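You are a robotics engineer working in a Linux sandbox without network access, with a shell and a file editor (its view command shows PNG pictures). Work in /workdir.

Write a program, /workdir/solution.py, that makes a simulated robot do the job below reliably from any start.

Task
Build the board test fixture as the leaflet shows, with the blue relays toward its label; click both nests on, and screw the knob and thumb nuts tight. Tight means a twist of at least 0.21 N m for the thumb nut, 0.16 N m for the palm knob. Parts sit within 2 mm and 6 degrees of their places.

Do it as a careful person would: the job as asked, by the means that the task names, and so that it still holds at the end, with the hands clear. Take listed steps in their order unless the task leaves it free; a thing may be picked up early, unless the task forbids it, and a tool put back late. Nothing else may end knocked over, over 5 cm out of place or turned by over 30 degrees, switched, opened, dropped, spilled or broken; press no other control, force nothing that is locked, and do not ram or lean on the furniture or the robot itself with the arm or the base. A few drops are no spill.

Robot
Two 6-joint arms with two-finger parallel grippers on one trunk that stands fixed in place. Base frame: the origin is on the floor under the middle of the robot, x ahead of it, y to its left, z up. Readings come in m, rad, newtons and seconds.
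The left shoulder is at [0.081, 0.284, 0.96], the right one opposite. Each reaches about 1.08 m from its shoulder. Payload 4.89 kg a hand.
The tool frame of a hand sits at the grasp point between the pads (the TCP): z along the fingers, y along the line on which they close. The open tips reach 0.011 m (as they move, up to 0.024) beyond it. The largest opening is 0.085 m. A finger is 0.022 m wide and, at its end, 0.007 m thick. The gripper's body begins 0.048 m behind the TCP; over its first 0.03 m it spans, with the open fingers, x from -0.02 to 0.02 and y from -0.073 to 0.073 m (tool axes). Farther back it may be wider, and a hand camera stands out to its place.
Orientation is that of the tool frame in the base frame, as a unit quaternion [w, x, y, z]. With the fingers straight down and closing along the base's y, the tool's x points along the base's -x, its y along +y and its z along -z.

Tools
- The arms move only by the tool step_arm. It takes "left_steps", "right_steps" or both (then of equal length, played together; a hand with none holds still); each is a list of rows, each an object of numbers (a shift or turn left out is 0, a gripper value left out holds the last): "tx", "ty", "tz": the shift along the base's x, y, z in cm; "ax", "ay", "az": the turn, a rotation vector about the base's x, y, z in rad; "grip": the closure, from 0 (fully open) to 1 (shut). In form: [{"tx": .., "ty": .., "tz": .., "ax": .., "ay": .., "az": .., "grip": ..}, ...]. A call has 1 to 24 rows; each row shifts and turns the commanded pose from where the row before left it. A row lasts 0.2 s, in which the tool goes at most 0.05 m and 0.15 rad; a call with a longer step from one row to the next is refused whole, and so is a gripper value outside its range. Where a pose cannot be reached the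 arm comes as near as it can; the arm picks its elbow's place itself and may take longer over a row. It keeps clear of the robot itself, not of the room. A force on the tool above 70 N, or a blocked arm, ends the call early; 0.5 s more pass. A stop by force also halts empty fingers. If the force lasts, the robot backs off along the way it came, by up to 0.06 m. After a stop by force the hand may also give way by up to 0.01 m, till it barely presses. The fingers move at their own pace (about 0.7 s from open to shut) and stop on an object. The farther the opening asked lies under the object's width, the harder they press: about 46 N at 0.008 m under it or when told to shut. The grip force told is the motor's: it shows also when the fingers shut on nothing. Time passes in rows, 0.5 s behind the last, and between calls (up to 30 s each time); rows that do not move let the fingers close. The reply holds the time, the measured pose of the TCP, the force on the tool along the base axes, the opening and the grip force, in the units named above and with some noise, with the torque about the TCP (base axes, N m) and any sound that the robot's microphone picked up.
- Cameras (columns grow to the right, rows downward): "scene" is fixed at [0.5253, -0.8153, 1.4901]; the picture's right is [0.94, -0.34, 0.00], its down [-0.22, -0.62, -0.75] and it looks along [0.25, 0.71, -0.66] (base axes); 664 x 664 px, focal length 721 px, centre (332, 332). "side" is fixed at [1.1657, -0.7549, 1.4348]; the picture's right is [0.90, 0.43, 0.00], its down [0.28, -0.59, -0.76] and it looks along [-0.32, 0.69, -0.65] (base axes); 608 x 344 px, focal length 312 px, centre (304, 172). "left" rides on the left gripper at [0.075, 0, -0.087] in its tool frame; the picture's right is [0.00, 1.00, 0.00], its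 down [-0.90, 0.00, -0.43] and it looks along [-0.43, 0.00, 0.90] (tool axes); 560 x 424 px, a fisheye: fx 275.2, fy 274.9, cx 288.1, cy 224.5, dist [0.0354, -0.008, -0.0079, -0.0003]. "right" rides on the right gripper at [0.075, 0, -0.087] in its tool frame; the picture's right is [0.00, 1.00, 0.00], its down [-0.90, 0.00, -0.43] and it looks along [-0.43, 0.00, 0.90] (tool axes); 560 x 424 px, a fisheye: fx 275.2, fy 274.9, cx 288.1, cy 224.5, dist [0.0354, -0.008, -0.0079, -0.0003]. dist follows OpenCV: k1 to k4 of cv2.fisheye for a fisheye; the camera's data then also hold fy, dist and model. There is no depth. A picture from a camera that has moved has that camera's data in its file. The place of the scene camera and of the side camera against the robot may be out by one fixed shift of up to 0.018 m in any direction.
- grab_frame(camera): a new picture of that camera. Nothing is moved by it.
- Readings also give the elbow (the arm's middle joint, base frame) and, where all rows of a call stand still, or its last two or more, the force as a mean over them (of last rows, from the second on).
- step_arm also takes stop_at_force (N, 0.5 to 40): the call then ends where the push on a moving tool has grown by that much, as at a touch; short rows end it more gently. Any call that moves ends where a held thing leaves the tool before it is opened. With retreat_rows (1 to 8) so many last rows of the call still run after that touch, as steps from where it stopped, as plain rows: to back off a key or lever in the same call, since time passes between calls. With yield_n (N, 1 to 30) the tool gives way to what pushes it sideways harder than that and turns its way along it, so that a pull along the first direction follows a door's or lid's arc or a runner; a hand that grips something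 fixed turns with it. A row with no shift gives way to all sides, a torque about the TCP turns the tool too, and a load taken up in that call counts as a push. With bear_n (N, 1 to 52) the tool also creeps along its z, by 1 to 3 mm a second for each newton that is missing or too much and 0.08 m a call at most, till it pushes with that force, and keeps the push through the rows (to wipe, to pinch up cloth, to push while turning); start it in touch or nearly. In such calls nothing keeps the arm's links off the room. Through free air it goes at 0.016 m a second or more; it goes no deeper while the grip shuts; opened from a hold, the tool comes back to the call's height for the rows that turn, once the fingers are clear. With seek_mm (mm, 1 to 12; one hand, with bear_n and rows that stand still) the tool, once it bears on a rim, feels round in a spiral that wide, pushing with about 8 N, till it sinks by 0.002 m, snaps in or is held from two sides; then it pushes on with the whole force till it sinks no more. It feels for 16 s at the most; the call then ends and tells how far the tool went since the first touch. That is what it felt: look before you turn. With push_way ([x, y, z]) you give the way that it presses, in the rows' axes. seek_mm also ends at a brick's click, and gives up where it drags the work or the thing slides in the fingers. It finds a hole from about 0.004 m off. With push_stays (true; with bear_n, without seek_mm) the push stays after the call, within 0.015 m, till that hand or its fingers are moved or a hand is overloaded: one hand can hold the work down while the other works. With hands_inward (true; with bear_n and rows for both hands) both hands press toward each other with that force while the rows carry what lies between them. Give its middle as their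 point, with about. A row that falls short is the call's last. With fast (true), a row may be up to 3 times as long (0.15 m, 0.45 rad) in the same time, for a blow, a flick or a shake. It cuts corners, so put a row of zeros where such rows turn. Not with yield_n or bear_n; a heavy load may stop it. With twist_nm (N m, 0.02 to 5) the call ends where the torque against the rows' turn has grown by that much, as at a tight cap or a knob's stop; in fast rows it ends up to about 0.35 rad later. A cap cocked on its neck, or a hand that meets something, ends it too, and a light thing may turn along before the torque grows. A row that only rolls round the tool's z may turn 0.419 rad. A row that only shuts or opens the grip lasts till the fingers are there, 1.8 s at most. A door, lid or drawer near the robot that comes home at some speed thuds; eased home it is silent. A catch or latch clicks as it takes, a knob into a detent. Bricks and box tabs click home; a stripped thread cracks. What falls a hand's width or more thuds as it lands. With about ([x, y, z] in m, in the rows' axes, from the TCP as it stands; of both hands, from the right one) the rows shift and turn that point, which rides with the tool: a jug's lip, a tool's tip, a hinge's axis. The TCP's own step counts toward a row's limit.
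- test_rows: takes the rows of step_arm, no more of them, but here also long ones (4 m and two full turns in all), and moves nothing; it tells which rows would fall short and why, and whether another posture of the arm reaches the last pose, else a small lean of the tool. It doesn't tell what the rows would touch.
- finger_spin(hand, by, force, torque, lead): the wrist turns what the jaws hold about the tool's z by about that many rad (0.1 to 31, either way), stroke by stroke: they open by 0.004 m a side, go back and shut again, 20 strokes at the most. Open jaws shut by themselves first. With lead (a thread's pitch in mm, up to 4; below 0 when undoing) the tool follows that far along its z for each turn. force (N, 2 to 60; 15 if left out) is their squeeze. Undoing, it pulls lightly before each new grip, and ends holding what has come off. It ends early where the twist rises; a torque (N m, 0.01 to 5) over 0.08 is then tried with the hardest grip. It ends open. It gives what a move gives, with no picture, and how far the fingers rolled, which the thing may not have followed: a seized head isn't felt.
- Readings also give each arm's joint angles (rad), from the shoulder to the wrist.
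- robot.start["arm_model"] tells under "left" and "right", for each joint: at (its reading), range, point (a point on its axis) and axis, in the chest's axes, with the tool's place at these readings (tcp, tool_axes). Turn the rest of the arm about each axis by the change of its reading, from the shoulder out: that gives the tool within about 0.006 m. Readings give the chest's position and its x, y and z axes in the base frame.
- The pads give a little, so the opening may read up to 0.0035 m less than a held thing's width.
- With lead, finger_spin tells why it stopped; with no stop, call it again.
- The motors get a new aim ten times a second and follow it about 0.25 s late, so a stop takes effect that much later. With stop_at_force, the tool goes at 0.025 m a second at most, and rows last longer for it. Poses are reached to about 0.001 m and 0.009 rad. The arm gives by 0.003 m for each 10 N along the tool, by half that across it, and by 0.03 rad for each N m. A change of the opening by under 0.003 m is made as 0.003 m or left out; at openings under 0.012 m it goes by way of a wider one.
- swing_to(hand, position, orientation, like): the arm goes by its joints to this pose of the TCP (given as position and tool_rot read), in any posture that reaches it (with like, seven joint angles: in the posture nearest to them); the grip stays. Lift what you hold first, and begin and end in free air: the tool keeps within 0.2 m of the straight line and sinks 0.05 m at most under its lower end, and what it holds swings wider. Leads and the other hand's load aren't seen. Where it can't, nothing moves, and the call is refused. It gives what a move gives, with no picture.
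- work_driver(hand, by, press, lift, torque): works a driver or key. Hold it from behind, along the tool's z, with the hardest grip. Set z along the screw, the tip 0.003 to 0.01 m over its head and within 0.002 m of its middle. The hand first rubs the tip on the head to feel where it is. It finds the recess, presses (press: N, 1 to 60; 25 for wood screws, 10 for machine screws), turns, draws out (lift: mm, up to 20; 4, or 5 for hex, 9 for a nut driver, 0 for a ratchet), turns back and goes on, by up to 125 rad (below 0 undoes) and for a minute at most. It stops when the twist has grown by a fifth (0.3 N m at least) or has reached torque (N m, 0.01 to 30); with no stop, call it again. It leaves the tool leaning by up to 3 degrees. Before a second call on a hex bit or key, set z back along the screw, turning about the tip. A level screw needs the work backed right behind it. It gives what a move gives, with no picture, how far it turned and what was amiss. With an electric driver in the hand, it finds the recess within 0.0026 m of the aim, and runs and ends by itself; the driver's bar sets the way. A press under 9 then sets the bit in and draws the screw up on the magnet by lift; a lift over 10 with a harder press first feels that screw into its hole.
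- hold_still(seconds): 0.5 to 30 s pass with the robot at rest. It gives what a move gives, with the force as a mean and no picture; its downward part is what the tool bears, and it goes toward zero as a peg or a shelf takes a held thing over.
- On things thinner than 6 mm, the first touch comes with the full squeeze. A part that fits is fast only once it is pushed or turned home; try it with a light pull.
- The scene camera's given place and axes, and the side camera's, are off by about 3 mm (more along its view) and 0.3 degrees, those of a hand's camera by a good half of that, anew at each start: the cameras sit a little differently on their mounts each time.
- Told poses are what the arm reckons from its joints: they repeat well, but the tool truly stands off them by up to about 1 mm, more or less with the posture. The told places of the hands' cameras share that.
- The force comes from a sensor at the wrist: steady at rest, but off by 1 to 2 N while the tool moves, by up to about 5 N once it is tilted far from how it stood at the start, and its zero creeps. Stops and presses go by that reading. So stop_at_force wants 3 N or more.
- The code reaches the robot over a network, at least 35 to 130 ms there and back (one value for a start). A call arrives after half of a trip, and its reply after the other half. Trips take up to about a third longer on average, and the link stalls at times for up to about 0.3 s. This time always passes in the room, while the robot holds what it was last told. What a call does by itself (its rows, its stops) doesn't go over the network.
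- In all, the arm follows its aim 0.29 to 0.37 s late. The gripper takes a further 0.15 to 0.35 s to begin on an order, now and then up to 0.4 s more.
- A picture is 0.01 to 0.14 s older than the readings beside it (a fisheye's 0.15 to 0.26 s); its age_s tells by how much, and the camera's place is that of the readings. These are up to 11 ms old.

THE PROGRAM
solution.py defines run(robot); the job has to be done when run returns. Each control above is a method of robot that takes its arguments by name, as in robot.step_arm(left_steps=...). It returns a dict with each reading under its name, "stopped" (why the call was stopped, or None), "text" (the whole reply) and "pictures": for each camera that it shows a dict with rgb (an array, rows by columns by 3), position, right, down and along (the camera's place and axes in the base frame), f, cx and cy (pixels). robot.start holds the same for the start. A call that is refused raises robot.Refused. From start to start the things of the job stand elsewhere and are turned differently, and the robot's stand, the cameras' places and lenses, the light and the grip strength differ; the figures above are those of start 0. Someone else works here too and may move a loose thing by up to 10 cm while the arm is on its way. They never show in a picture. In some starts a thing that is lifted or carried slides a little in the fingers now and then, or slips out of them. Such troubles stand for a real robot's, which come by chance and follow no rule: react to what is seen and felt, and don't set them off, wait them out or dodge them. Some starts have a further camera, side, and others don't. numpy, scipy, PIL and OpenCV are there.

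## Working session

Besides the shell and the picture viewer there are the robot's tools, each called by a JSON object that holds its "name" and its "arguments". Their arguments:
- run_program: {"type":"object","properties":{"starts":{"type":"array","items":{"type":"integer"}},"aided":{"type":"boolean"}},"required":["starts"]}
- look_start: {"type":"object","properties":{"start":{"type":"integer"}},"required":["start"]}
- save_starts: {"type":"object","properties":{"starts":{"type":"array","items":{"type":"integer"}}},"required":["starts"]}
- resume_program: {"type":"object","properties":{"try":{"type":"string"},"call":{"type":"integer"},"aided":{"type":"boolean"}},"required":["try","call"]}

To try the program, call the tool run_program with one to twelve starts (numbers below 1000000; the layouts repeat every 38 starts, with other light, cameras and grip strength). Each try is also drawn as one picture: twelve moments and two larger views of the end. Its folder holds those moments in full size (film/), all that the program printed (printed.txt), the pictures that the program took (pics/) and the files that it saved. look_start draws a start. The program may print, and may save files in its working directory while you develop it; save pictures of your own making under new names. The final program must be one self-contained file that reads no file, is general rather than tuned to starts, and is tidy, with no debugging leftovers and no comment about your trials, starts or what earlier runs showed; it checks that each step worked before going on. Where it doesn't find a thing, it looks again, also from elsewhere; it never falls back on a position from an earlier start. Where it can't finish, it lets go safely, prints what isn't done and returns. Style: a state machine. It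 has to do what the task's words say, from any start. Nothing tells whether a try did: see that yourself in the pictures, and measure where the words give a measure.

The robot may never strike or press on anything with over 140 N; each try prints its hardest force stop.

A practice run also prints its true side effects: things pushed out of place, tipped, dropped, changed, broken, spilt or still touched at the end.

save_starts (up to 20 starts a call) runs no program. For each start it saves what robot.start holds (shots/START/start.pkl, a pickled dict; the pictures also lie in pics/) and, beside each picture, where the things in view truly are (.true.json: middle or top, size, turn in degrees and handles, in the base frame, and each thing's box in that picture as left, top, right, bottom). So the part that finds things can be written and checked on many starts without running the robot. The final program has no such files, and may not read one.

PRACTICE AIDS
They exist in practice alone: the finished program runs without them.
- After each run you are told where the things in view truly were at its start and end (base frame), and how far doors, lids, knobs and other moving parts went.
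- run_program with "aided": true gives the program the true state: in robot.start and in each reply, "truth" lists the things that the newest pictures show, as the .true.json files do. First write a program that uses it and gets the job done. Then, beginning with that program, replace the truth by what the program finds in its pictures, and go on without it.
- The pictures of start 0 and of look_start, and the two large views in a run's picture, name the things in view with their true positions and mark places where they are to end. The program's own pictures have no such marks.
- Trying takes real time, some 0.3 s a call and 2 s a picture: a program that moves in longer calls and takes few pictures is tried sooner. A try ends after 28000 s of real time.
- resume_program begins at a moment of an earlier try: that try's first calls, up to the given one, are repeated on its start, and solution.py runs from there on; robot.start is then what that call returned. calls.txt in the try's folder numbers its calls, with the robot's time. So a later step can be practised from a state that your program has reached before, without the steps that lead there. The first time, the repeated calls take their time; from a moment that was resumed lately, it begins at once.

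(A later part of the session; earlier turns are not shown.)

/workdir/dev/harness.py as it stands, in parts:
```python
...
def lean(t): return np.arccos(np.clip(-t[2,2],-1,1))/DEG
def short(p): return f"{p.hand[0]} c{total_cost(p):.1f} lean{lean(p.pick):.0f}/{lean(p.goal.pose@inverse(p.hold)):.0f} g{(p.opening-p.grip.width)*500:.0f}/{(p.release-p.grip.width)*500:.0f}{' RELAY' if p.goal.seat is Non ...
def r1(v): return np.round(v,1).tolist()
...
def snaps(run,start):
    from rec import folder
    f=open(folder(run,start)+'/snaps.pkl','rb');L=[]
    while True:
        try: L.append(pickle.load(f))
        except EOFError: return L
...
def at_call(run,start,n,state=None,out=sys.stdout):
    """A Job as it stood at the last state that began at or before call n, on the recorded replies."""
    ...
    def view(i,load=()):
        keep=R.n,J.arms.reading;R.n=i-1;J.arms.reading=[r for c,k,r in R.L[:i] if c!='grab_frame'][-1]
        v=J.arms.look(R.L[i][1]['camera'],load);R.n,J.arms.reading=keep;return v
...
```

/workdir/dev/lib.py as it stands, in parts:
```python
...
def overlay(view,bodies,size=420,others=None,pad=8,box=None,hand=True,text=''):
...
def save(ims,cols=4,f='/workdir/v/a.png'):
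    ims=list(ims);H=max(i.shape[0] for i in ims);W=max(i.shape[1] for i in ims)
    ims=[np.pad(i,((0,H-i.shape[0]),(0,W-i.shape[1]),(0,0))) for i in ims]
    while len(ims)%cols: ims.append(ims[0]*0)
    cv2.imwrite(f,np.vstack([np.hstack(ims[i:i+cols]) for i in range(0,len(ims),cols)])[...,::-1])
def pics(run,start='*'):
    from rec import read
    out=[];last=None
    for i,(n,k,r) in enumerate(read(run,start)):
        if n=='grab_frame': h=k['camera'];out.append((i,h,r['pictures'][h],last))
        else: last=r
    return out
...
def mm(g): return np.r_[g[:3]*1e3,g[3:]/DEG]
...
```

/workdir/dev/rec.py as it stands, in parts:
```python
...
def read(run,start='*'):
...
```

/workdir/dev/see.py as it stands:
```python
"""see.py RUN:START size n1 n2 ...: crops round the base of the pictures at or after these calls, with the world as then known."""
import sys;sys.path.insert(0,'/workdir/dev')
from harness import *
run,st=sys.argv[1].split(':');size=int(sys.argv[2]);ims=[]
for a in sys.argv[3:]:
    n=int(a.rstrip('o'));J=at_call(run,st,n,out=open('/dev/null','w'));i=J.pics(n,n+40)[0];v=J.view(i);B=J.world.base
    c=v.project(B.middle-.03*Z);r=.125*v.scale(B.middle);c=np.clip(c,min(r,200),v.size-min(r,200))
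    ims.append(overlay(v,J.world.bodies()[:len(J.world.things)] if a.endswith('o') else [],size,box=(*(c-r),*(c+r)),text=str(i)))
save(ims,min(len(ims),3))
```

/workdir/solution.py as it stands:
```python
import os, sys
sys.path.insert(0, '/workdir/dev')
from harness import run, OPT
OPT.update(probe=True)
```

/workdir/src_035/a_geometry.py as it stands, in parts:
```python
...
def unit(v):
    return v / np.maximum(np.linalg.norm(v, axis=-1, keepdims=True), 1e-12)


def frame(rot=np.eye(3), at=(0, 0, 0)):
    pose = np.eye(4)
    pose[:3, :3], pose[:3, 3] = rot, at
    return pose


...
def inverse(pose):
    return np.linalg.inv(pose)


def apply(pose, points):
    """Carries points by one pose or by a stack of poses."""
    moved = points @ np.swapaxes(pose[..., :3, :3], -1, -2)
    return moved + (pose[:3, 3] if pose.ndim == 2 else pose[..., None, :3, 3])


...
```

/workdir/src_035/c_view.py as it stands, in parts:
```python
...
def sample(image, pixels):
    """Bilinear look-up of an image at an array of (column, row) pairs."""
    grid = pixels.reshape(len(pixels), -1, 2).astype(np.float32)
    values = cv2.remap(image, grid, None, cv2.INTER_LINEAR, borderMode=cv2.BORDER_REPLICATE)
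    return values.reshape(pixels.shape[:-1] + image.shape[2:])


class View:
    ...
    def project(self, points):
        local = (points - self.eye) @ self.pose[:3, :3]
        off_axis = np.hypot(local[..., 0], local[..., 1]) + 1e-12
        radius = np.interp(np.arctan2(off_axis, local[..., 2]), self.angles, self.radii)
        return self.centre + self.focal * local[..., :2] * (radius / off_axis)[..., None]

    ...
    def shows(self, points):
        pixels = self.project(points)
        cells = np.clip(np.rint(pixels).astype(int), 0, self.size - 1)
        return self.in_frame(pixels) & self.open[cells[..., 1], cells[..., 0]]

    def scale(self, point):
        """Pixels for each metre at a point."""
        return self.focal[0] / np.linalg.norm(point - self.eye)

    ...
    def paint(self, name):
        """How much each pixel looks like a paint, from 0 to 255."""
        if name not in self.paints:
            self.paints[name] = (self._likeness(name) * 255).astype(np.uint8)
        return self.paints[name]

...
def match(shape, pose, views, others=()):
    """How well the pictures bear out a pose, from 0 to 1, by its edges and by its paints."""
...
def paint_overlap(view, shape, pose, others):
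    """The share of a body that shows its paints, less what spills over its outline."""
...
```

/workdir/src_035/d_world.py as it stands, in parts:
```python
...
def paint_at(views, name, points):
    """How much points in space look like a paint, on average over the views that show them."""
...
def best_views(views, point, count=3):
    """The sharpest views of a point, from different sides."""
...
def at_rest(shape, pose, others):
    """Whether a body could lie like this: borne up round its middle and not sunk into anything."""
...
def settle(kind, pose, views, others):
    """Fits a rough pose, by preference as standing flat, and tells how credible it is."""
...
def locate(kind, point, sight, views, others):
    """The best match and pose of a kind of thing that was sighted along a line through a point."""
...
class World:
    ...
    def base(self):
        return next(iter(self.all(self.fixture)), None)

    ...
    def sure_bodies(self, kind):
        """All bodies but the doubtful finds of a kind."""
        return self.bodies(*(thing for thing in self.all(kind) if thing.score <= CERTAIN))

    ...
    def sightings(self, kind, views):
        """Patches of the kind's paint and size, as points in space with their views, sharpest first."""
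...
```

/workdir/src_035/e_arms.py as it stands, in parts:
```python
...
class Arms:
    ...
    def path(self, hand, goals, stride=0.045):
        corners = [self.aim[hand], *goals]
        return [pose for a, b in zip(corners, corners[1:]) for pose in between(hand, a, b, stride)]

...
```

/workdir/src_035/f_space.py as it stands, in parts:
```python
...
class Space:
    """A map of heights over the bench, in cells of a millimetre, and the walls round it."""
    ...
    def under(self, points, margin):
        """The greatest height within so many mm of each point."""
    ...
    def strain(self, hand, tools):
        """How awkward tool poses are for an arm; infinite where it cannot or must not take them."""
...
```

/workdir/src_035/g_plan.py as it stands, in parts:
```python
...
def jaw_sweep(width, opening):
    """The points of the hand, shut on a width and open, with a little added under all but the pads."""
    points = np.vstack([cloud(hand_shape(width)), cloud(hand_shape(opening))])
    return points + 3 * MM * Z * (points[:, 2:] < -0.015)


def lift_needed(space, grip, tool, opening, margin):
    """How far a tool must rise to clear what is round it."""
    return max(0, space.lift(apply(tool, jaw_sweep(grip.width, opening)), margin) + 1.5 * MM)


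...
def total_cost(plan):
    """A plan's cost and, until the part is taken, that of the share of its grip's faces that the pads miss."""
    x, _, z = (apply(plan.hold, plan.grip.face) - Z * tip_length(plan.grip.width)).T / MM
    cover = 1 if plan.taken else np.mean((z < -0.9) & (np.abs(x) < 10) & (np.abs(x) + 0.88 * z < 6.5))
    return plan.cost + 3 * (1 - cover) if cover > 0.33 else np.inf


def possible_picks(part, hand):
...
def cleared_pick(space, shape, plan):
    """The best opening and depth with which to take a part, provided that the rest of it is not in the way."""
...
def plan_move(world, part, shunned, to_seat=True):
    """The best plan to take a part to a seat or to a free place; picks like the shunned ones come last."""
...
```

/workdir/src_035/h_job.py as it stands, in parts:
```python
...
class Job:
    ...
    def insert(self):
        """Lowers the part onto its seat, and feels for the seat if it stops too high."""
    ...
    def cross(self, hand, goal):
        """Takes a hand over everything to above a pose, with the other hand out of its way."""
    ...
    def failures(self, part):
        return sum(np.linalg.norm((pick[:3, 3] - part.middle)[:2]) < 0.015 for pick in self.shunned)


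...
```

View /workdir/v/a.png

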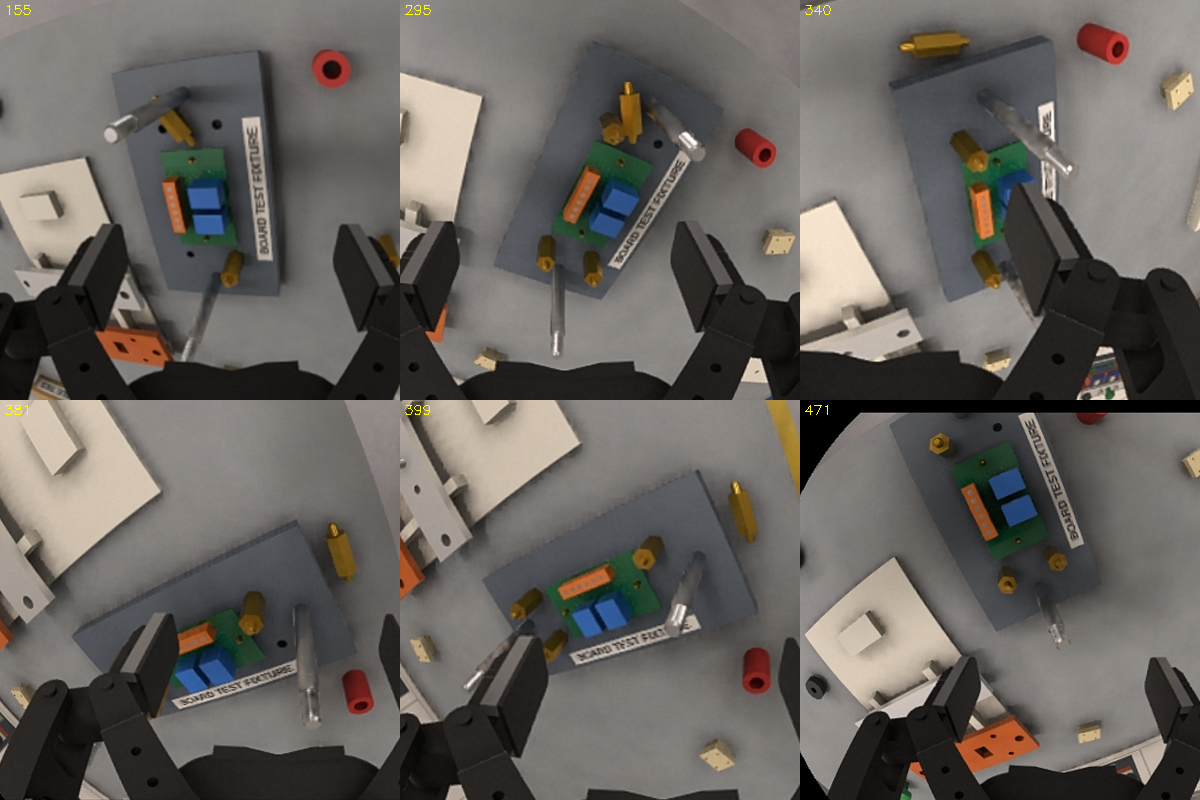

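```bash
cd /workdir && cat > /tmp/a.py <<'E'
import sys;sys.path.insert(0,'/workdir/dev')
from harness import *
J=at_call(27,161,342,'drag');W=J.world;P=J.part
print(mm(gap(W.base.pose,P.pose)), (inverse(W.base.pose)@np.r_[P.middle,1])*1e3, J.failures(P), len(J.shunned))
print(short(plan_move(W,P,J.shunned)),short(plan_move(W,P,J.shunned,False)))
sp=Space(W,P)
for hand in HANDS:
  for g in P.kind.grips:
    L=[p for p in possible_picks(P,hand) if p.grip is g]
    C=[(total_cost(cleared_pick(sp,P.kind.shape,p)),float(sp.strain(hand,p.pick)),round(lean(p.pick))) for p in L]
    print(hand,g.width,len(L),sorted(C)[:4], [round(lift_needed(sp,g,p.pick,g.width+.003,0)*1e3,1) for p in L[:17]])
E
python3 /tmp/a.py; python3 dev/calls.py 27:161 420 423 | cut -c1-220;python3 dev/calls.py 27:161 388 390 | cut -c1-220; python3 dev/calls.py 27:161 406 408 | cut -c1-220; cat src/b1_hand.py
```

```text
[-112.26  -41.88    6.53  -76.31  -67.4   -77.84] [ 109.38   19.02    5.96 1000.  ] 0 8
NONE NONE
left 0.013000000000000001 204 [(inf, 0.17323234308722907, 0), (inf, 0.3367215388981918, 5), (inf, 0.33896514270642375, 5), (inf, 0.4469176478316122, 15)] [np.float64(32.0), np.float64(22.0), np.float64(64.5), np.float64(22.3), np.float64(69.0), np.float64(23.5), np.float64(71.1), np.float64(24.0), np.float64(72.7), np.float64(24.4), np.float64(74.0), np.float64(24.7), np.float64(74.8), np.float64(24.7), np.float64(74.8), np.float64(24.8), np.float64(74.5)]
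left 0.04 816 [(inf, 0.021415472679294285, 1), (inf, 0.021415472679294285, 1), (inf, 0.021415472679294285, 1), (inf, 0.021415472679294285, 1)] [np.float64(20.3), np.float64(30.0), np.float64(19.4), np.float64(56.4), np.float64(20.5), np.float64(71.0), np.float64(19.4), np.float64(81.9), np.float64(18.7), np.float64(86.0), np.float64(17.2), np.float64(90.3), np.float64(17.1), np.float64(94.2), np.float64(16.0), np.float64(98.2), np.float64(14.7)]
right 0.013000000000000001 204 [(inf, 0.055340317197098476, 0), (inf, 0.2181344431545122, 5), (inf, 0.22013074461275706, 5), (inf, 0.44304999158754443, 10)] [np.float64(32.0), np.float64(22.0), np.float64(64.5), np.float64(22.3), np.float64(69.0), np.float64(23.5), np.float64(71.1), np.float64(24.0), np.float64(72.7), np.float64(24.4), np.float64(74.0), np.float64(24.7), np.float64(74.8), np.float64(24.7), np.float64(74.8), np.float64(24.8), np.float64(74.5)]
right 0.04 816 [(inf, 0.018331888657555324, 1), (inf, 0.018331888657555324, 1), (inf, 0.018331888657555324, 1), (inf, 0.018331888657555324, 1)] [np.float64(20.3), np.float64(30.0), np.float64(19.4), np.float64(56.4), np.float64(20.5), np.float64(71.0), np.float64(19.4), np.float64(81.9), np.float64(18.7), np.float64(86.0), np.float64(17.2), np.float64(90.3), np.float64(17.1), np.float64(94.2), np.float64(16.0), np.float64(98.2), np.float64(14.7)]
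420  r 1   [0.0] 898.3 [0.5998, -0.149, 0.8355] w 0.0128 52.1 [1.3, -2.3, 1.7] [-1.36, 0.28, 0.0]  
421  r 4 [0.0, 0.0, 50.5]   899.9 [0.5993, -0.1484, 0.883] w 0.0099 51.9 [2.9, -0.9, -18.0] [-0.48, 0.17, -0.01]  
422  r 13 [-36.2, -20.8, -7.0]   902.4 [0.5712, -0.1641, 0.8864] w 0.0 39.3 [-0.1, 0.4, -0.2] [-0.01, -0.05, -0.03] stopped in row 9 (right hand): the held thing left the tool; the commanded  
423  r 1   [8.0] 903.7 [0.5715, -0.1642, 0.8863] w 0.0081 0.1 [0.2, 0.0, -0.2] [0.03, -0.03, -0.02]  
388 pic right
389  r 7 [-0.2, 0.3, -34.8] {'stop_at_force': 6}  837.5 [0.5688, -0.1707, 0.7752] w 0.0157 0.0 [-1.8, 0.0, 1.5] [0.01, 0.01, -0.03] stopped in row 6 (right hand): the force on the tool changed by as much as  
390  r 5 [0.0, 0.0, 107.6]   839.4 [0.5691, -0.1707, 0.8828] w 0.0157 0.0 [0.6, 0.3, -0.2] [-0.02, 0.08, -0.02]  
406 pic right
407  r 7 [0.0, -0.0, -34.1] {'stop_at_force': 6}  872.0 [0.5708, -0.1631, 0.7781] w 0.0423 0.1 [0.5, 0.6, 0.9] [-0.09, 0.0, -0.05] stopped in row 5 (right hand): the force on the tool changed by as much as  
408  r 5 [0.0, 0.0, 104.1]   873.8 [0.5702, -0.1637, 0.8827] w 0.0429 0.0 [0.3, -0.2, -0.7] [0.02, 0.03, -0.06]  


# ---------------------------------------------------------------- the gripper's shape

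OPEN = 0.0852


def tip_length(width):
    """How far the finger tips reach beyond the TCP at an opening."""
    return np.sqrt(0.0575 ** 2 - (width / 2 - 0.0057) ** 2) - 0.0334


def gripper_link(side, joints, half_width):
    """A flat piece of a finger, drawn round joints given as the tool's y, z and a radius."""
    corners = [(side * (y + r * np.cos(a)), z + r * np.sin(a))
               for y, z, r in joints for a in np.arange(8) * np.pi / 4]
    outline = cv2.convexHull(np.array(corners, np.float32))[:, 0]
    return Solid([[(x, y, z) for y, z in outline] for x in (-half_width, half_width)], UNTRACKED)


def hand_shape(width):
    return hand_shape_mm(round(width / MM, 1))


@lru_cache(64)
def hand_shape_mm(opening):
    half, tip = opening / 2, tip_length(opening * MM) / MM
    swing = np.arcsin((half - 5.7) / 57.5) - 0.57
    pivot, knuckle, heel = (13.2, -77.9, 6.5), (half + 7.5, tip - 44.5, 6.2), (half + 25.5, tip - 51, 5.2)
    crank = (30.6 + 31.8 * np.cos(swing), -84 - 31.8 * np.sin(swing), 6)
    solids = [Solid([rectangle(70, 84, -90), rectangle(40, 66, -57), rectangle(30, 46, -52)], UNTRACKED)]
    for side in (1, -1):
        pad = [rectangle(length, 6.6, tip - back, (0, side * (half + 3.4)))
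               for back, length in ((37.4, 22), (3.4, 22), (0, 16))]
        solids += [Solid(pad, "black"),
                   gripper_link(side, [(half + 8.5, tip - 18, 3), (half + 9.5, tip - 44, 3)], 7.5),
                   gripper_link(side, [knuckle, heel], 13.5),
                   gripper_link(side, [knuckle, pivot], 19.5),
                   gripper_link(side, [heel, crank], 13.5)]
    return Shape(solids, spacing=1.5 * MM, creases=False)
```

```bash
cd /workdir && cat > /tmp/a.py <<'E'
import sys;sys.path.insert(0,'/workdir/dev')
from harness import *
J=at_call(27,161,342,'drag');W=J.world;P=J.part
for t in W.things:
    if np.linalg.norm(t.middle-P.middle)<.12: print(t.kind.name,r1(apply(inverse(W.base.pose),t.middle)*1e3),round(t.score,2),round(t.pose[2,2],2),t is P)
print(r1(apply(inverse(W.base.pose)@P.pose,np.array([[0,0,0],[0,0,.04]]))*1e3))
sp=Space(W,P);g=P.kind.grips[1]
L=[p for p in possible_picks(P,'right') if p.grip is g]
for p in L[:9]:
    pts=apply(p.pick,jaw_sweep(g.width,g.width+.003));d=sp.under(pts,0)-pts[:,2];k=d.argmax();print(round(lean(p.pick)),round(d[k]*1e3,1),r1(apply(inverse(W.base.pose),pts[k])*1e3),r1(jaw_sweep(g.width,g.width+.003)[k]*1e3))
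E
python3 /tmp/a.py
```

```text
sleeve [82.1, -91.3, 14.9] 1.0 1.0 False
pillar [109.4, 19.0, 6.0] 0.82 -0.02 True
[[113.4, 38.6, 6.3], [105.3, -0.6, 5.6]]
1 18.8 [94.7, -5.1, -1.8] [-9.5, 26.7, 20.6]
5 28.5 [76.7, -1.9, 74.5] [-21.7, 26.0, -57.8]
5 17.9 [94.1, -5.0, -0.9] [-9.5, 26.7, 20.6]
10 54.9 [77.1, -2.3, 48.1] [-19.5, 26.7, -33.4]
10 19.0 [94.7, -5.1, -2.0] [-8.0, 26.7, 22.3]
16 69.5 [76.2, -1.8, 33.5] [-19.5, 26.7, -21.4]
16 17.9 [94.0, -4.9, -0.9] [-8.0, 26.7, 22.3]
22 80.4 [76.4, -2.5, 22.6] [-19.5, 27.5, -13.0]
22 17.2 [94.8, -2.5, -0.2] [-7.0, 24.1, 22.3]
```

```bash
cd /workdir
N=50 python3 dev/lg.py 27:179 | tail -16; N=70 python3 dev/lg.py 27:171 | tail -32
```

```text
[534] drag > choose  
[595] grasp presser pin [591.6, 111.3, 756.2] up1.00 s0.97 r c0.2 lean0/0 g6/6 err(-0,-1,0;0/0) 
[603]   DROP presser pin [607.6, -87.8, 905.4]
[614] follow > choose  []
[628] search > choose  [([689.6, -54.0, 823.0], 0.55)]
[633] choose presser pin [689.6, -54.0, 823.0] up0.89 s0.55  ERR(41,4,-0;27/0) 
[665] search > choose  [([686.7, -55.6, 824.3], 0.55), ([561.6, -62.6, 823.5], 0.53)]
[670] choose presser pin [686.7, -55.6, 824.3] up1.00 s0.55  ERR(38,2,1;0/0) 
[739] search SETBACK nothing found 
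[755] search > choose  [([694.6, -65.1, 831.1], 0.59)]
[759] choose presser pin [694.6, -65.1, 831.1] up-0.09 s0.59  ERR(46,-7,8;95/0) 
[870] search SETBACK nothing found 
[887] search > choose  [([689.0, -68.5, 826.5], 0.6), ([553.8, -75.7, 829.9], 0.52)]
[892] choose presser pin [689.0, -68.5, 826.5] up0.59 s0.60  ERR(40,-10,3;54/0) 
[896] choose presser pin [553.8, -75.7, 829.9] up-0.33 s0.52  ERR(-95,-18,7;110/0) 
[900] choose presser pin [633.0, -256.9, 753.7] up0.93 s0.50  ERR(-3,5,2;22/79)  | 79) cpu323 t1936 real30 
[638] set_down > choose  
[644] grasp probe block [503.5, 20.4, 748.8] up-1.00 s0.76 l c48.7 lean0/1 g6/6 RELAY  
[658] set_down > choose  
[664] grasp probe block [504.2, 20.1, 748.7] up-1.00 s0.77 r c48.9 lean1/1 g6/6 RELAY err(0,0,-0;179/180) 
[680] set_down > choose  
[686] drag probe block [503.8, 19.9, 749.0] up-1.00 s0.79   
[692] drag > choose  
[698] grasp probe block [504.1, 19.9, 748.3] up-1.00 s0.73 r c49.1 lean0/4 g6/6 RELAY  
[713] set_down > choose  
[719] grasp probe block [503.5, 20.3, 748.7] up-1.00 s0.73 l c48.8 lean0/0 g6/6 RELAY err(0,0,-0;180/180) 
[733] set_down > choose  
[739] drag probe block [503.9, 20.7, 748.8] up-1.00 s0.77  err(1,-0,-0;180/180) 
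[746] drag > choose  
[752] grasp probe block [503.6, 20.9, 748.9] up-1.00 s0.75 r c49.1 lean0/0 g6/6 RELAY err(1,-0,-0;180/180) 
[767] set_down > choose  
[773] grasp probe block [503.1, 20.7, 750.1] up-1.00 s0.73 l c33.2 lean52/38 g6/6 RELAY err(0,1,1;177/180) 
[787] set_down > choose  
[793] drag probe block [505.4, 24.0, 749.6] up0.29 s0.86  err(-1,0,1;73/71) 
[799] drag > choose  
[805] grasp probe block [505.7, 23.1, 749.6] up0.32 s0.83 l c7.5 lean52/19 g6/6 err(-0,0,1;71/71) 
[933] grasp press plate [691.9, -344.6, 770.0] up1.00 s0.74 r c0.1 lean0/0 g6/6 err(-0,-1,1;0/0) 
[942]   DROP press plate [678.3, -169.1, 883.5]
[947] follow > choose  [([674.8, -169.5, 749.6], 0.91)]
[978] grasp presser pin [579.8, -128.8, 756.7] up1.00 s0.93 r c0.2 lean0/0 g6/6 err(-0,-1,1;0/0) 
[986]   DROP presser pin [756.3, -48.3, 905.5]
[993] follow > choose  [([646.4, -39.4, 746.0], 0.75)]
[1023] grasp presser pin [647.3, -38.3, 745.2] up0.19 s0.86 l c17.3 lean5/24 g6/6 RELAY err(1,-0,-1;79/79) 
...
[1274]   DROP thumb nut [791.6, -40.8, 887.3]
[1281] follow > choose  [([816.7, -102.3, 748.0], 0.88)]
[1327] grasp thumb nut [630.8, -513.7, 747.3] up1.00 s0.96 r c0.0 lean0/0 g6/6 err(-0,-1,0;0/0) 
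[1355]   SITS False thumb nut 1 0.45 empty [] ERR(1,1,-6;0/0) | /0) cpu286 t2556 real36 
```

```bash
cd /workdir && cat > /tmp/a.py <<'E'
import sys;sys.path.insert(0,'/workdir/dev')
from harness import *
J=at_call(27,179,671,'search');W=J.world;p=np.array([.636,-.262,.752])
V=[J.view(i) for i in J.pics(604,900)]
V=sorted([v for v in V if v.shows(p)],key=lambda v:-v.scale(p))
U=[];
for v in V:
    if all(np.linalg.norm(v.eye-u.eye)>.01 for u in U): U.append(v)
ims=[];k=J.kind
for v in U[:6]:
    c=v.project(p);r=.04*v.scale(p);b=(*(c-r),*(c+r))
    ims.append(overlay(v,[],200,box=b,text=f'{v.n} {v.scale(p):.0f}'))
for v in U[:6]:
    c=v.project(p);r=.04*v.scale(p);b=(*(c-r),*(c+r));rgb=v.rgb;v.rgb=np.dstack([v.paint('white')]*3)
    ims.append(overlay(v,[],200,box=b));v.rgb=rgb
save(ims,6)
for sel in ([0,1,2],[2,3,4],[3,4,5]):
    vs=[U[i] for i in sel];O=W.sure_bodies(k)
    s,q=locate(k,p,-Z,vs,O);print(sel,round(s,2),r1(apply(q,k.shape.middle)*1e3),q[2,2].round(2),match(k.shape,q,vs,O).round(2),at_rest(k.shape,q,O),[(r1(a*1e3),v.n) for a,v in W.sightings(k,vs) if np.linalg.norm(a-p)<.03])
print([(t.kind.name,round(t.score,2)) for t in W.things])
E
python3 /tmp/a.py;  N=170 python3 dev/lg.py 27:171 | awk -F'[][]' '$2>1020 && $2<1270'
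```

```text
[0, 1, 2] 0.52 [634.2, -254.6, 755.7] 1.0 0.47 True [([634.8, -259.3, 756.0], 900), ([635.4, -259.3, 756.0], 612), ([628.3, -290.0, 756.0], 680), ([613.0, -270.8, 756.0], 612), ([635.7, -259.5, 756.0], 680), ([653.3, -244.4, 756.0], 680), ([623.7, -279.4, 756.0], 612), ([662.0, -249.0, 756.0], 900), ([659.7, -259.7, 756.0], 900), ([627.7, -289.4, 756.0], 612)]
[2, 3, 4] 0.47 [636.2, -262.1, 751.7] 0.19 0.63 False [([628.3, -290.0, 756.0], 680), ([635.7, -259.5, 756.0], 680), ([635.1, -258.6, 756.0], 898), ([653.3, -244.4, 756.0], 680), ([634.9, -258.7, 756.0], 660)]
[3, 4, 5] 0.48 [633.9, -255.9, 753.2] 0.99 0.48 True [([635.1, -258.6, 756.0], 898), ([634.9, -258.7, 756.0], 660), ([634.7, -258.9, 756.0], 678), ([654.6, -274.2, 756.0], 678), ([652.9, -239.0, 756.0], 678)]
[('base', np.float64(0.8)), ('rack', np.float64(0.9)), ('palm knob', np.float64(0.96)), ('thumb nut', np.float64(0.88)), ('thumb nut', np.float64(0.94))]
[1023] grasp presser pin [647.3, -38.3, 745.2] up0.19 s0.86 l c17.3 lean5/24 g6/6 RELAY err(1,-0,-1;79/79) 
[1038] set_down > choose  
[1044] grasp presser pin [590.0, -30.9, 747.1] up0.23 s0.86 l c7.5 lean52/25 g6/6 err(-0,0,1;77/79) 
[1067] grasp palm knob [667.8, -251.1, 756.0] up-1.00 s0.86 r c32.1 lean52/40 g6/6 RELAY  
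[1072] grasp SETBACK the right hand was held up  6 (right hand): the force on the tool changed by as much as was asked; the 
[1078] grasp palm knob [667.7, -251.0, 756.2] up-1.00 s0.87 r c32.1 lean52/40 g6/6 RELAY  
[1083] grasp SETBACK the right hand was held up  6 (right hand): the force on the tool changed by as much as was asked; the 
[1089] drag palm knob [667.6, -250.9, 756.6] up-1.00 s0.87   
[1095] drag > choose  
[1100] grasp palm knob [666.9, -250.8, 756.5] up-1.00 s0.85 r c32.0 lean52/39 g6/6 RELAY  
[1105] grasp SETBACK the right hand was held up  5 (right hand): the force on the tool changed by as much as was asked; the 
[1111] grasp palm knob [667.1, -250.9, 756.4] up-1.00 s0.86 r c32.1 lean52/40 g6/6 RELAY  
[1116] grasp SETBACK the right hand was held up  6 (right hand): the force on the tool changed by as much as was asked; the 
[1122] drag palm knob [667.2, -250.9, 756.3] up-1.00 s0.86   
[1128] drag > choose  
[1133] grasp palm knob [667.6, -251.2, 756.3] up-1.00 s0.86 r c32.0 lean52/39 g6/6 RELAY  
[1138] grasp SETBACK the right hand was held up  5 (right hand): the force on the tool changed by as much as was asked; the 
[1144] grasp palm knob [667.7, -251.2, 756.2] up-1.00 s0.87 r c32.1 lean52/39 g6/6 RELAY  
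[1149] grasp SETBACK the right hand was held up  5 (right hand): the force on the tool changed by as much as was asked; the 
[1156] drag palm knob [667.6, -250.8, 756.3] up-1.00 s0.86   
[1162] drag > choose  
[1167] grasp palm knob [667.5, -250.6, 756.3] up-1.00 s0.85 r c32.1 lean52/40 g6/6 RELAY  
[1172] grasp SETBACK the right hand was held up  6 (right hand): the force on the tool changed by as much as was asked; the 
[1178] grasp palm knob [667.6, -250.7, 756.3] up-1.00 s0.86 r c32.4 lean52/40 g6/6 RELAY  
[1183] grasp SETBACK the right hand was held up  6 (right hand): the force on the tool changed by as much as was asked; the 
[1189] drag palm knob [667.6, -250.4, 755.9] up-1.00 s0.87   
[1196] drag > choose  
[1201] grasp palm knob [666.8, -250.9, 757.1] up-1.00 s0.85 r c32.3 lean52/39 g6/6 RELAY  
[1215] set_down > choose  
[1223] grasp palm knob [556.5, -137.8, 756.5] up-0.02 s0.79 l c8.0 lean52/40 g6/6  
[1265] grasp thumb nut [919.9, -365.2, 749.3] up1.00 s0.94 r c0.0 lean0/0 g6/6  
```

View /workdir/v/a.png

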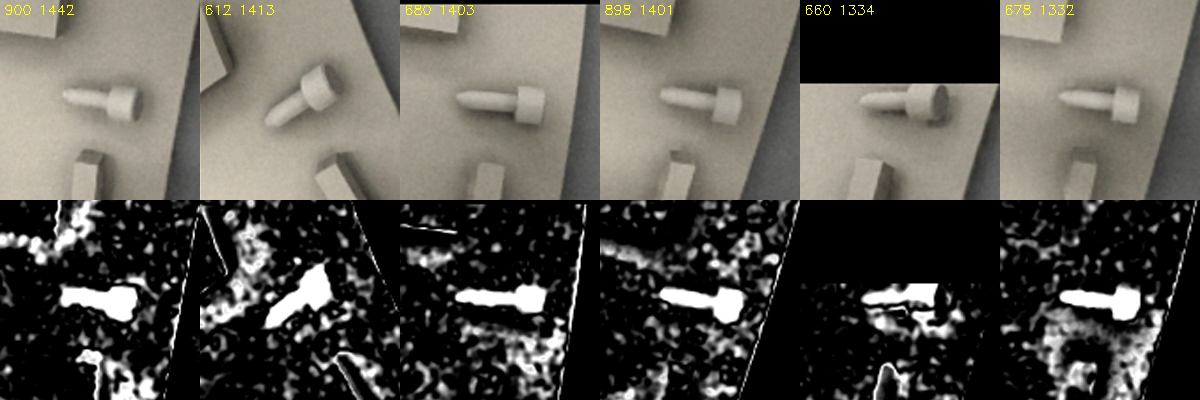

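```bash
cd /workdir && cat > /tmp/a.py <<'E'
import sys;sys.path.insert(0,'/workdir/dev')
from harness import *
for d in sorted(glob.glob('runs/027_*')+glob.glob('runs/035_*')):
    run,st=d[5:8],d.split('start')[1];S=snaps(run,st);o=[]
    for name in 'tray','rack':
        last=None;o.append(name)
        for s in S[2:]:
            c=[round(float(t[2]),2) for t in s['things'] if t[0]==name]
            if last is None or len(c)!=len(last) or c and abs(c[0]-last[0])>.1: o.append(f"{s['n']}:{c}");last=c
    print(st,*o)
E
python3 /tmp/a.py
```

```text
116 tray 28:[0.77] 168:[] rack 28:[0.97]
121 tray 28:[0.84] 32:[0.7] 171:[] rack 28:[0.95]
152 tray 28:[0.89] 852:[0.66] rack 28:[0.94]
160 tray 28:[0.85] 46:[0.72] rack 28:[0.97]
161 tray 28:[0.74] 155:[0.51] 317:[0.63] rack 28:[0.91]
164 tray 30:[0.93] 218:[0.83] 303:[0.52] rack 30:[0.95]
171 tray 28:[0.9] 505:[] rack 28:[0.96]
172 tray 27:[0.88] 185:[] rack 27:[0.98] 772:[0.85] 934:[1.02]
174 tray 28:[0.88] 32:[0.52] 718:[0.72] rack 28:[0.87] 84:[1.02]
179 tray 28:[0.88] 194:[] rack 28:[0.95]
185 tray 28:[0.86] 187:[] rack 28:[0.96]
189 tray 28:[] rack 28:[0.67] 32:[0.57] 224:[]
191 tray 28:[0.68] rack 28:[0.95]
192 tray 28:[0.8] 32:[0.62] 162:[] rack 28:[0.97]
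194 tray 28:[0.92] 293:[0.65] 392:[0.8] rack 28:[0.95]
195 tray 28:[0.82] 157:[] rack 28:[0.92]
197 tray 28:[0.82] 32:[0.57] rack 28:[0.97]
206 tray 28:[0.87] 362:[0.6] rack 28:[0.88]
210 tray 27:[0.89] 163:[] rack 27:[0.92]
211 tray 28:[0.84] 390:[0.7] rack 28:[0.83] 82:[0.93]
213 tray 28:[0.83] 163:[] rack 28:[0.94]
214 tray 28:[] rack 28:[0.71] 32:[0.53] 162:[]
215 tray 28:[0.8] 170:[0.92] 348:[0.68] rack 28:[0.94]
225 tray 28:[0.82] 162:[] rack 28:[0.92]
```

```bash
cd /workdir && cat > /tmp/a.py <<'E'
import sys;sys.path.insert(0,'/workdir/dev')
from harness import *
ims=[]
for run,st in (27,189),(35,214),(35,191):
    J=at_call(run,st,28,'choose');W=J.world;p=W.all(STEPS[6])[0].middle
    V=[J.view(i) for i in J.pics(0,28)];B=best_views(V,p)
    for v in B[:2]:
        c=v.project(p);r=.2*v.scale(p);b=(*(c-r),*(c+r));ims.append(overlay(v,[],300,box=b,text=f'{st} {v.n}'));rgb=v.rgb;v.rgb=np.dstack([v.paint('cream')]*3);ims.append(overlay(v,[],300,box=b));v.rgb=rgb
    k=PLATE_TRAY;O=W.sure_bodies(k)
    print([(r1(a*1e3),v.n) for a,v in W.sightings(k,V)])
    pp=W.all(STEPS[2])[0].pose;q=W.all(STEPS[6])[0].pose
    y=unit((pp[:3,3]-q[:3,3])*(1,1,0));T=frame(np.c_[np.cross(y,Z),y,Z],(*pp[:2,3],BENCH))
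    s,T2=settle(k,T,B,O);print(st,s,mm(gap(T,T2)),[paint_overlap(v,TRAY,T2,O) for v in B])
    for v in B:
        px=v.project(apply(T2,np.array([[.03,-.14,.0055],[-.03,-.14,.0055],[.05,-.2,.0055]])));print(sample(v.hue,px),sample(v.chroma,px)*100,sample(v.brightness,px))
save(ims,4)
E
python3 /tmp/a.py
```

```text
[([631.3, 196.6, 750.0], 13), ([477.8, -351.3, 750.0], 24), ([601.4, 226.3, 750.0], 15), ([478.5, -357.3, 750.0], 26), ([609.0, 241.8, 750.0], 11), ([605.3, 244.3, 750.0], 9), ([621.7, 210.8, 750.0], 5), ([622.4, 158.2, 750.0], 18), ([612.1, 201.7, 750.0], 20), ([607.3, 230.6, 750.0], 2)]
189 0.8756350848979393 [-0.18  0.02 -0.85 -0.03 -0.02  0.35] [np.float64(0.9328329631412803), np.float64(0.9370804414065409), np.float64(0.9140233722694585)]
[54.88 62.26 57.51] [8.14 8.5  8.23] [1.38 1.08 1.49]
[54.42 49.15 54.41] [7.42 7.14 7.35] [1.83 1.82 1.68]
[55.91 59.71 60.83] [8.03 8.25 8.75] [1.47 1.5  1.45]
[([849.5, 326.1, 750.0], 13), ([724.8, -243.4, 750.0], 24), ([727.5, -250.2, 750.0], 26), ([838.0, 327.4, 750.0], 15), ([859.0, 294.4, 750.0], 19), ([844.5, 310.8, 750.0], 17), ([844.0, 325.1, 750.0], 5)]
214 0.8416390958151768 [ 0.88 -0.03  0.26  0.01  0.   -0.  ] [np.float64(0.8371961692713981), np.float64(0.8403237944699534), np.float64(0.8880327788385015)]
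[61.27 60.34 65.29] [7.36 7.72 7.07] [1.24 1.25 1.42]
[58.18 63.25 61.74] [6.1  8.05 6.76] [1.36 1.33 1.51]
[60.13 64.82 62.54] [7.89 7.86 7.47] [1.49 1.44 1.51]
[]
191 0.8196644748454205 [ 0.13 -0.14  0.23  0.01  0.02  0.17] [np.float64(0.8636120505481453), np.float64(0.9335167941165591), np.float64(0.988467874782966)]
[53.89 54.7  51.84] [7.68 7.71 7.43] [1.41 1.34 1.48]
[53.51 54.94 53.89] [7.52 7.7  7.6 ] [1.65 1.75 1.86]
[54.27 55.09 57.25] [8.03 7.87 8.04] [1.6  1.55 1.59]
```

View /workdir/v/a.png

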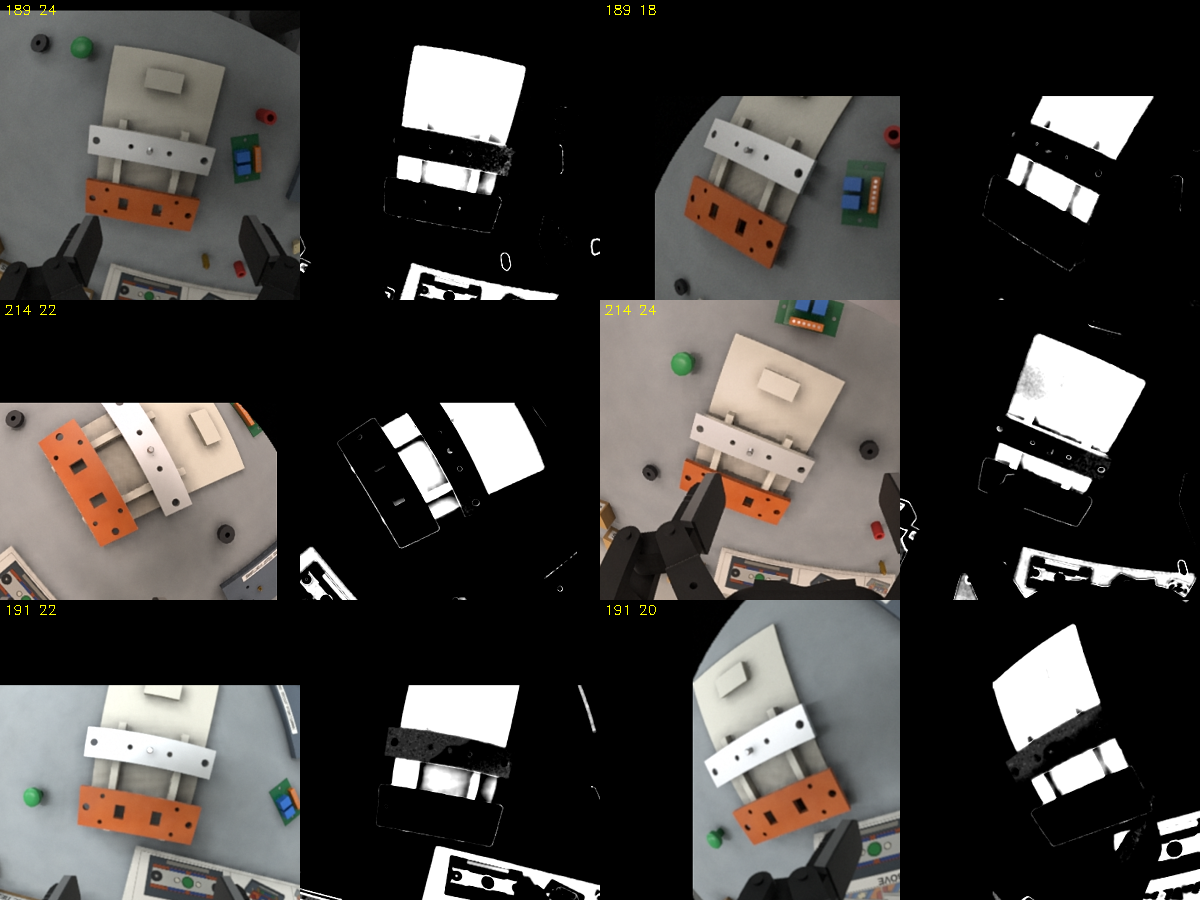

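```bash
cd /workdir && cat > /tmp/a.py <<'E'
import sys;sys.path.insert(0,'/workdir/dev')
from harness import *
for d in sorted(glob.glob('runs/027_*')+glob.glob('runs/035_*')):
    run,st=d[5:8],d.split('start')[1];S=snaps(run,st)
    if not glob.glob(d+'/keep') : continue
    for s in S:
        if s['state']=='grasp' and s['kind']=='press plate':
            J=at_call(run,st,s['n'],'grasp');P=J.part.pose
            f=lambda x:paint_at(J.views,'edge',apply(P,PRESS_PLATE.solids[1].corners+x*X)).mean().round(2)
            print(st,s['n'],round(P[2,2],2),f(0),f(.05),f(-.05),end=' | ')
L=read(27,185)
print()
last=None
for i,(n,k,r) in enumerate(L):
    T=[(t['centre'],t['tilt'],t['turn'] if 'turn' in t else 0) for t in r.get('truth') or [] if 'nest' in t['name']]
    if n=='grab_frame' and T and T!=last and T[0][0][2]<.81: print(i,T);last=T
    if 'snap' in str(r.get('heard')): print(i,'snap')
E
python3 /tmp/a.py; grep -E "nest|bear|push_home" runs/027_start185/log.txt | cut -c1-130
```

```text
152 852 1.0 0.96 0.0 0.0 | 152 873 0.96 0.0 0.08 0.0 | 160 471 1.0 0.89 0.0 0.0 | 160 489 1.0 0.95 0.0 0.0 | 171 933 1.0 0.87 0.0 0.0 | 171 952 1.0 0.88 0.0 0.0 | 172 867 1.0 0.71 0.01 0.0 | 172 885 1.0 0.77 0.0 0.02 | 174 539 1.0 0.89 0.0 0.0 | 179 416 1.0 0.89 0.0 0.01 | 179 541 1.0 0.77 0.01 0.02 | 185 495 1.0 0.92 0.0 0.0 | 185 513 1.0 0.91 0.0 0.0 | 189 423 1.0 0.88 0.0 0.0 | 189 442 1.0 0.91 0.0 0.0 | 191 341 1.0 0.85 0.0 0.0 | 192 354 1.0 0.9 0.0 0.0 | 194 344 1.0 0.89 0.0 0.0 | 195 330 1.0 0.89 0.0 0.0 | 197 393 1.0 0.94 0.0 0.0 | 206 362 1.0 0.96 0.0 0.0 | 210 336 1.0 0.66 0.0 0.0 | 211 390 1.0 0.69 0.0 0.0 | 213 338 1.0 0.81 0.0 0.0 | 214 369 1.0 0.95 0.0 0.0 | 215 348 1.0 0.85 0.0 0.0 | 225 336 1.0 0.84 0.0 0.0 | 
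2 [([0.539, 0.269, 0.745], 0, 0)]
31 [([0.539, 0.269, 0.745], 0, 0), ([0.675, 0.431, 0.745], 0, 0)]
38 [([0.539, 0.269, 0.745], 0, 0)]
47 [([0.539, 0.269, 0.745], 0, 0), ([0.675, 0.431, 0.745], 0, 0)]
57 [([0.539, 0.269, 0.745], 0, 0)]
97 [([0.539, 0.269, 0.745], 0, 0), ([0.675, 0.431, 0.745], 0, 0)]
110 [([0.539, 0.269, 0.745], 0, 0)]
155 [([0.539, 0.269, 0.745], 0, 0), ([0.675, 0.431, 0.745], 0, 0)]
159 [([0.539, 0.269, 0.745], 0, 0)]
165 [([0.539, 0.269, 0.745], 0, 0), ([0.675, 0.431, 0.745], 0, 0)]
171 [([0.539, 0.269, 0.745], 0, 0)]
181 [([0.539, 0.269, 0.745], 0, 0), ([0.675, 0.431, 0.745], 0, 0)]
185 [([0.539, 0.269, 0.745], 0, 0)]
191 [([0.539, 0.269, 0.745], 0, 0), ([0.675, 0.431, 0.745], 0, 0)]
201 [([0.539, 0.269, 0.745], 0, 0)]
226 [([0.539, 0.269, 0.745], 0, 0), ([0.675, 0.431, 0.745], 0, 0)]
299 [([0.539, 0.269, 0.745], 0, 0)]
311 [([0.539, 0.269, 0.745], 0, 0), ([0.675, 0.431, 0.745], 0, 0)]
337 [([0.539, 0.269, 0.745], 0, 0)]
367 [([0.603, -0.074, 0.801], 12, 0)]
385 [([0.628, -0.028, 0.807], 0, 0)]
389 snap
392 [([0.628, -0.027, 0.797], 0, 0)]
397 [([0.628, -0.027, 0.797], 0, 0), ([0.675, 0.431, 0.745], 0, 0)]
399 [([0.628, -0.027, 0.797], 0, 0)]
403 [([0.628, -0.027, 0.797], 0, 0), ([0.675, 0.431, 0.745], 0, 0)]
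413 [([0.628, -0.027, 0.797], 0, 0), ([0.666, 0.357, 0.763], 46, 0)]
415 [([0.628, -0.027, 0.797], 0, 0)]
419 [([0.628, -0.027, 0.797], 0, 0), ([0.666, 0.357, 0.763], 46, 0)]
429 [([0.628, -0.027, 0.797], 0, 0), ([0.624, -0.039, 0.866], 0, 0)]
432 [([0.628, -0.027, 0.797], 0, 0), ([0.612, -0.077, 0.809], 0, 0)]
436 snap
439 [([0.628, -0.027, 0.798], 0, 0), ([0.612, -0.076, 0.797], 0, 0)]
450 [([0.628, -0.027, 0.798], 0, 0)]
456 [([0.628, -0.027, 0.798], 0, 0), ([0.612, -0.076, 0.797], 0, 0)]
459 [([0.628, -0.027, 0.798], 0, 0)]
495 [([0.628, -0.027, 0.798], 0, 0), ([0.612, -0.076, 0.797], 0, 0)]
511 [([0.628, -0.027, 0.798], 0, 0)]
513 [([0.628, -0.027, 0.798], 0, 0), ([0.612, -0.076, 0.797], 0, 0)]
544 [([0.628, -0.027, 0.798], 0, 0)]
550 [([0.628, -0.027, 0.798], 0, 0), ([0.612, -0.076, 0.797], 0, 0)]
608 [([0.628, -0.027, 0.798], 0, 0)]
620 [([0.628, -0.027, 0.798], 0, 0), ([0.612, -0.076, 0.797], 0, 0)]
631 [([0.628, -0.027, 0.798], 0, 0)]
643 [([0.628, -0.027, 0.798], 0, 0), ([0.612, -0.076, 0.797], 0, 0)]
665 [([0.628, -0.027, 0.798], 0, 0)]
683 [([0.628, -0.027, 0.798], 0, 0), ([0.612, -0.076, 0.797], 0, 0)]
705 [([0.628, -0.027, 0.798], 0, 0)]
712 [([0.627, -0.027, 0.798], 0, 0), ([0.611, -0.077, 0.797], 0, 0)]
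[349] study > grasp nest [539.8, 268.5, 745.3] up1.00 s0.89 l c0.4 lean0/0 g6/6 err(1,-1,0;0/0) cpu75 t628 real13 
[361]   DROP nest [611.3, -77.4, 889.1]
[362] carry SETBACK the nest slipped out 
[373] study > grasp nest [603.3, -74.1, 801.0] up0.98 s0.89 r c0.7 lean11/0 g6/6 err(0,-0,0;11/12) cpu79 t668 real14 
[387] insert > push_home h1.2 clicks0 
[388]   bear 18 [0.5, 0.1, 0.7, 0.1, -0.2, 0.2] None
[389]   bear 28 [0.6, 0.4, -0.4, 0.3, -0.1, 0.2] snap
[389] push_home > release h-0.4 clicks1 
[392]   sits True nest 1 0.74 empty [0.0] err(-0,-0,0;0/0)
[399] study > grasp nest [675.1, 430.7, 745.6] up1.00 s0.91 l c5.9 lean6/5 g4/6  cpu83 t712 real14 
[408]   DROP nest [645.8, 288.2, 826.7]
[409] carry SETBACK the nest slipped out 
[419] study > grasp nest [666.2, 356.7, 763.6] up0.69 s0.86 l c5.5 lean16/30 g6/2 err(0,-0,1;46/46) cpu88 t742 real15 
[434] insert > push_home h1.9 clicks1 
[435]   bear 18 [0.7, -0.3, 1.4, -0.1, 0.2, 0.1] None
[436]   bear 28 [0.4, -0.4, 0.6, 0.3, -0.1, -0.3] snap
[436] push_home > release h0.6 clicks2 
[439]   sits True nest 1 0.85 empty [] err(0,-1,-0;0/0)
```

```bash
cd /workdir && cat dev/ed.py && grep -n "^def \|^class \|^[A-Z_]* =" src/a_geometry.py && sed -n '/^def cloud/,/^def /p' src/a_geometry.py && sed -n '/^def shift/,/^def /p' src/a_geometry.py && sed -n '/^def frame/,/^def /p' src/a_geometry.py && sed -n '/^def raised/,/^def /p' src/a_geometry.py && sed -n '/^def apply/,/^def /p' src/a_geometry.py && head -30 src/a_geometry.py
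```

```text
import glob
def sub(a,b,n=1):
    fs=[f for f in sorted(glob.glob('/workdir/src/*.py')) if a in open(f).read()]
    c=sum(open(f).read().count(a) for f in fs)
    if c!=n: print('!!! COUNT',c,repr(a[:70]));return
    for f in fs: s=open(f).read();open(f,'w').write(s.replace(a,b))
def fn(name,new):
    """Replaces a function or method by name."""
    import ast
    hits=[]
    for f in sorted(glob.glob('/workdir/src/*.py')):
        s=open(f).read();T=ast.parse(s)
        for top in T.body:
            for n in [top]+(top.body if isinstance(top,ast.ClassDef) else []):
                if isinstance(n,(ast.FunctionDef,ast.ClassDef)) and name in(n.name,f'{top.name}.{n.name}'): hits.append((f,s,n))
    if len(hits)!=1: print('!!! HITS',len(hits),name);return
    f,s,n=hits[0];L=s.split('\n');a=min([n.lineno]+[d.lineno for d in n.decorator_list])-1
    L[a:n.end_lineno+(0 if new else 1 if n.col_offset else 2)]=new.strip('\n').split('\n') if new else []
    open(f,'w').write('\n'.join(L))
16:MM = 0.001
17:DEG = np.pi / 180
19:HANDS = ("left", "right")
21:UNTRACKED = "plain"
26:def unit(v):
30:def frame(rot=np.eye(3), at=(0, 0, 0)):
36:def shift(by):
40:def raised(pose, height):
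44:def turn(vector):
48:def inverse(pose):
52:def apply(pose, points):
58:def nudged(pose, step):
63:def gap(a, b):
69:def aligned(pose, own_axis, direction):
77:def grid(*axes):
81:def ramp(value, zero, one):
87:class Solid:
132:def rectangle(length, width, z, at=(0, 0)):
137:def circle(diameter, z, at=(0, 0), sides=20):
142:def box(paint, length, width, low, high, at=(0, 0)):
146:def hollow_box(paint, length, width, low, high, hole_length, hole_width):
153:def lathe(paint, profile, at=(0, 0), sides=20):
158:class Shape:
192:def joined(bodies):
200:def cloud(shape, spacing=4 * MM):
212:def distance_to(bodies, points):
222:def first_hits(bodies, eye, rays):
def cloud(shape, spacing=4 * MM):
    """Points spread over the edges and faces of a shape."""
    points = []
    for solid in shape.solids:
        points += [np.linspace(a, b, int(np.linalg.norm(b - a) / spacing) + 2) for a, b, _, _ in solid.edges()]
        lattice = grid(*(np.arange(values.min(), values.max(), spacing) for values in solid.corners.T))
        outside = lattice @ solid.normals.T - solid.levels
        depth = outside.max(1, keepdims=True)
        points.append((lattice - depth * solid.normals[outside.argmax(1)])[np.abs(depth[:, 0] / spacing + 0.49) < 0.5])
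    return np.unique(np.vstack(points).round(4), axis=0)


def distance_to(bodies, points):
def shift(by):
    return frame(at=by)


def raised(pose, height):
def frame(rot=np.eye(3), at=(0, 0, 0)):
    pose = np.eye(4)
    pose[:3, :3], pose[:3, 3] = rot, at
    return pose


def shift(by):
def raised(pose, height):
    return shift(Z * height) @ pose


def turn(vector):
def apply(pose, points):
    """Carries points by one pose or by a stack of poses."""
    moved = points @ np.swapaxes(pose[..., :3, :3], -1, -2)
    return moved + (pose[:3, 3] if pose.ndim == 2 else pose[..., None, :3, 3])


def nudged(pose, step):
"""Builds the board test fixture.

Every thing on the bench has a simple solid model. The hand cameras find the things by colour and
then fit the models to the edges in their pictures. A height map of the bench serves to choose
hand, grip and lean for each part. The state machine, class Job, is at the end of the file.
"""
import itertools
from contextlib import contextmanager
from dataclasses import dataclass, replace
from functools import cached_property, lru_cache

import cv2
import numpy as np
from scipy.spatial.transform import Rotation

MM = 0.001
DEG = np.pi / 180
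X, Y, Z = np.eye(3)
HANDS = ("left", "right")
BENCH, BENCH_HALVES = 0.74, np.array([0.64, 0.32])
UNTRACKED = "plain"


# ---------------------------------------------------------------- poses

def unit(v):
    return v / np.maximum(np.linalg.norm(v, axis=-1, keepdims=True), 1e-12)


def frame(rot=np.eye(3), at=(0, 0, 0)):
```

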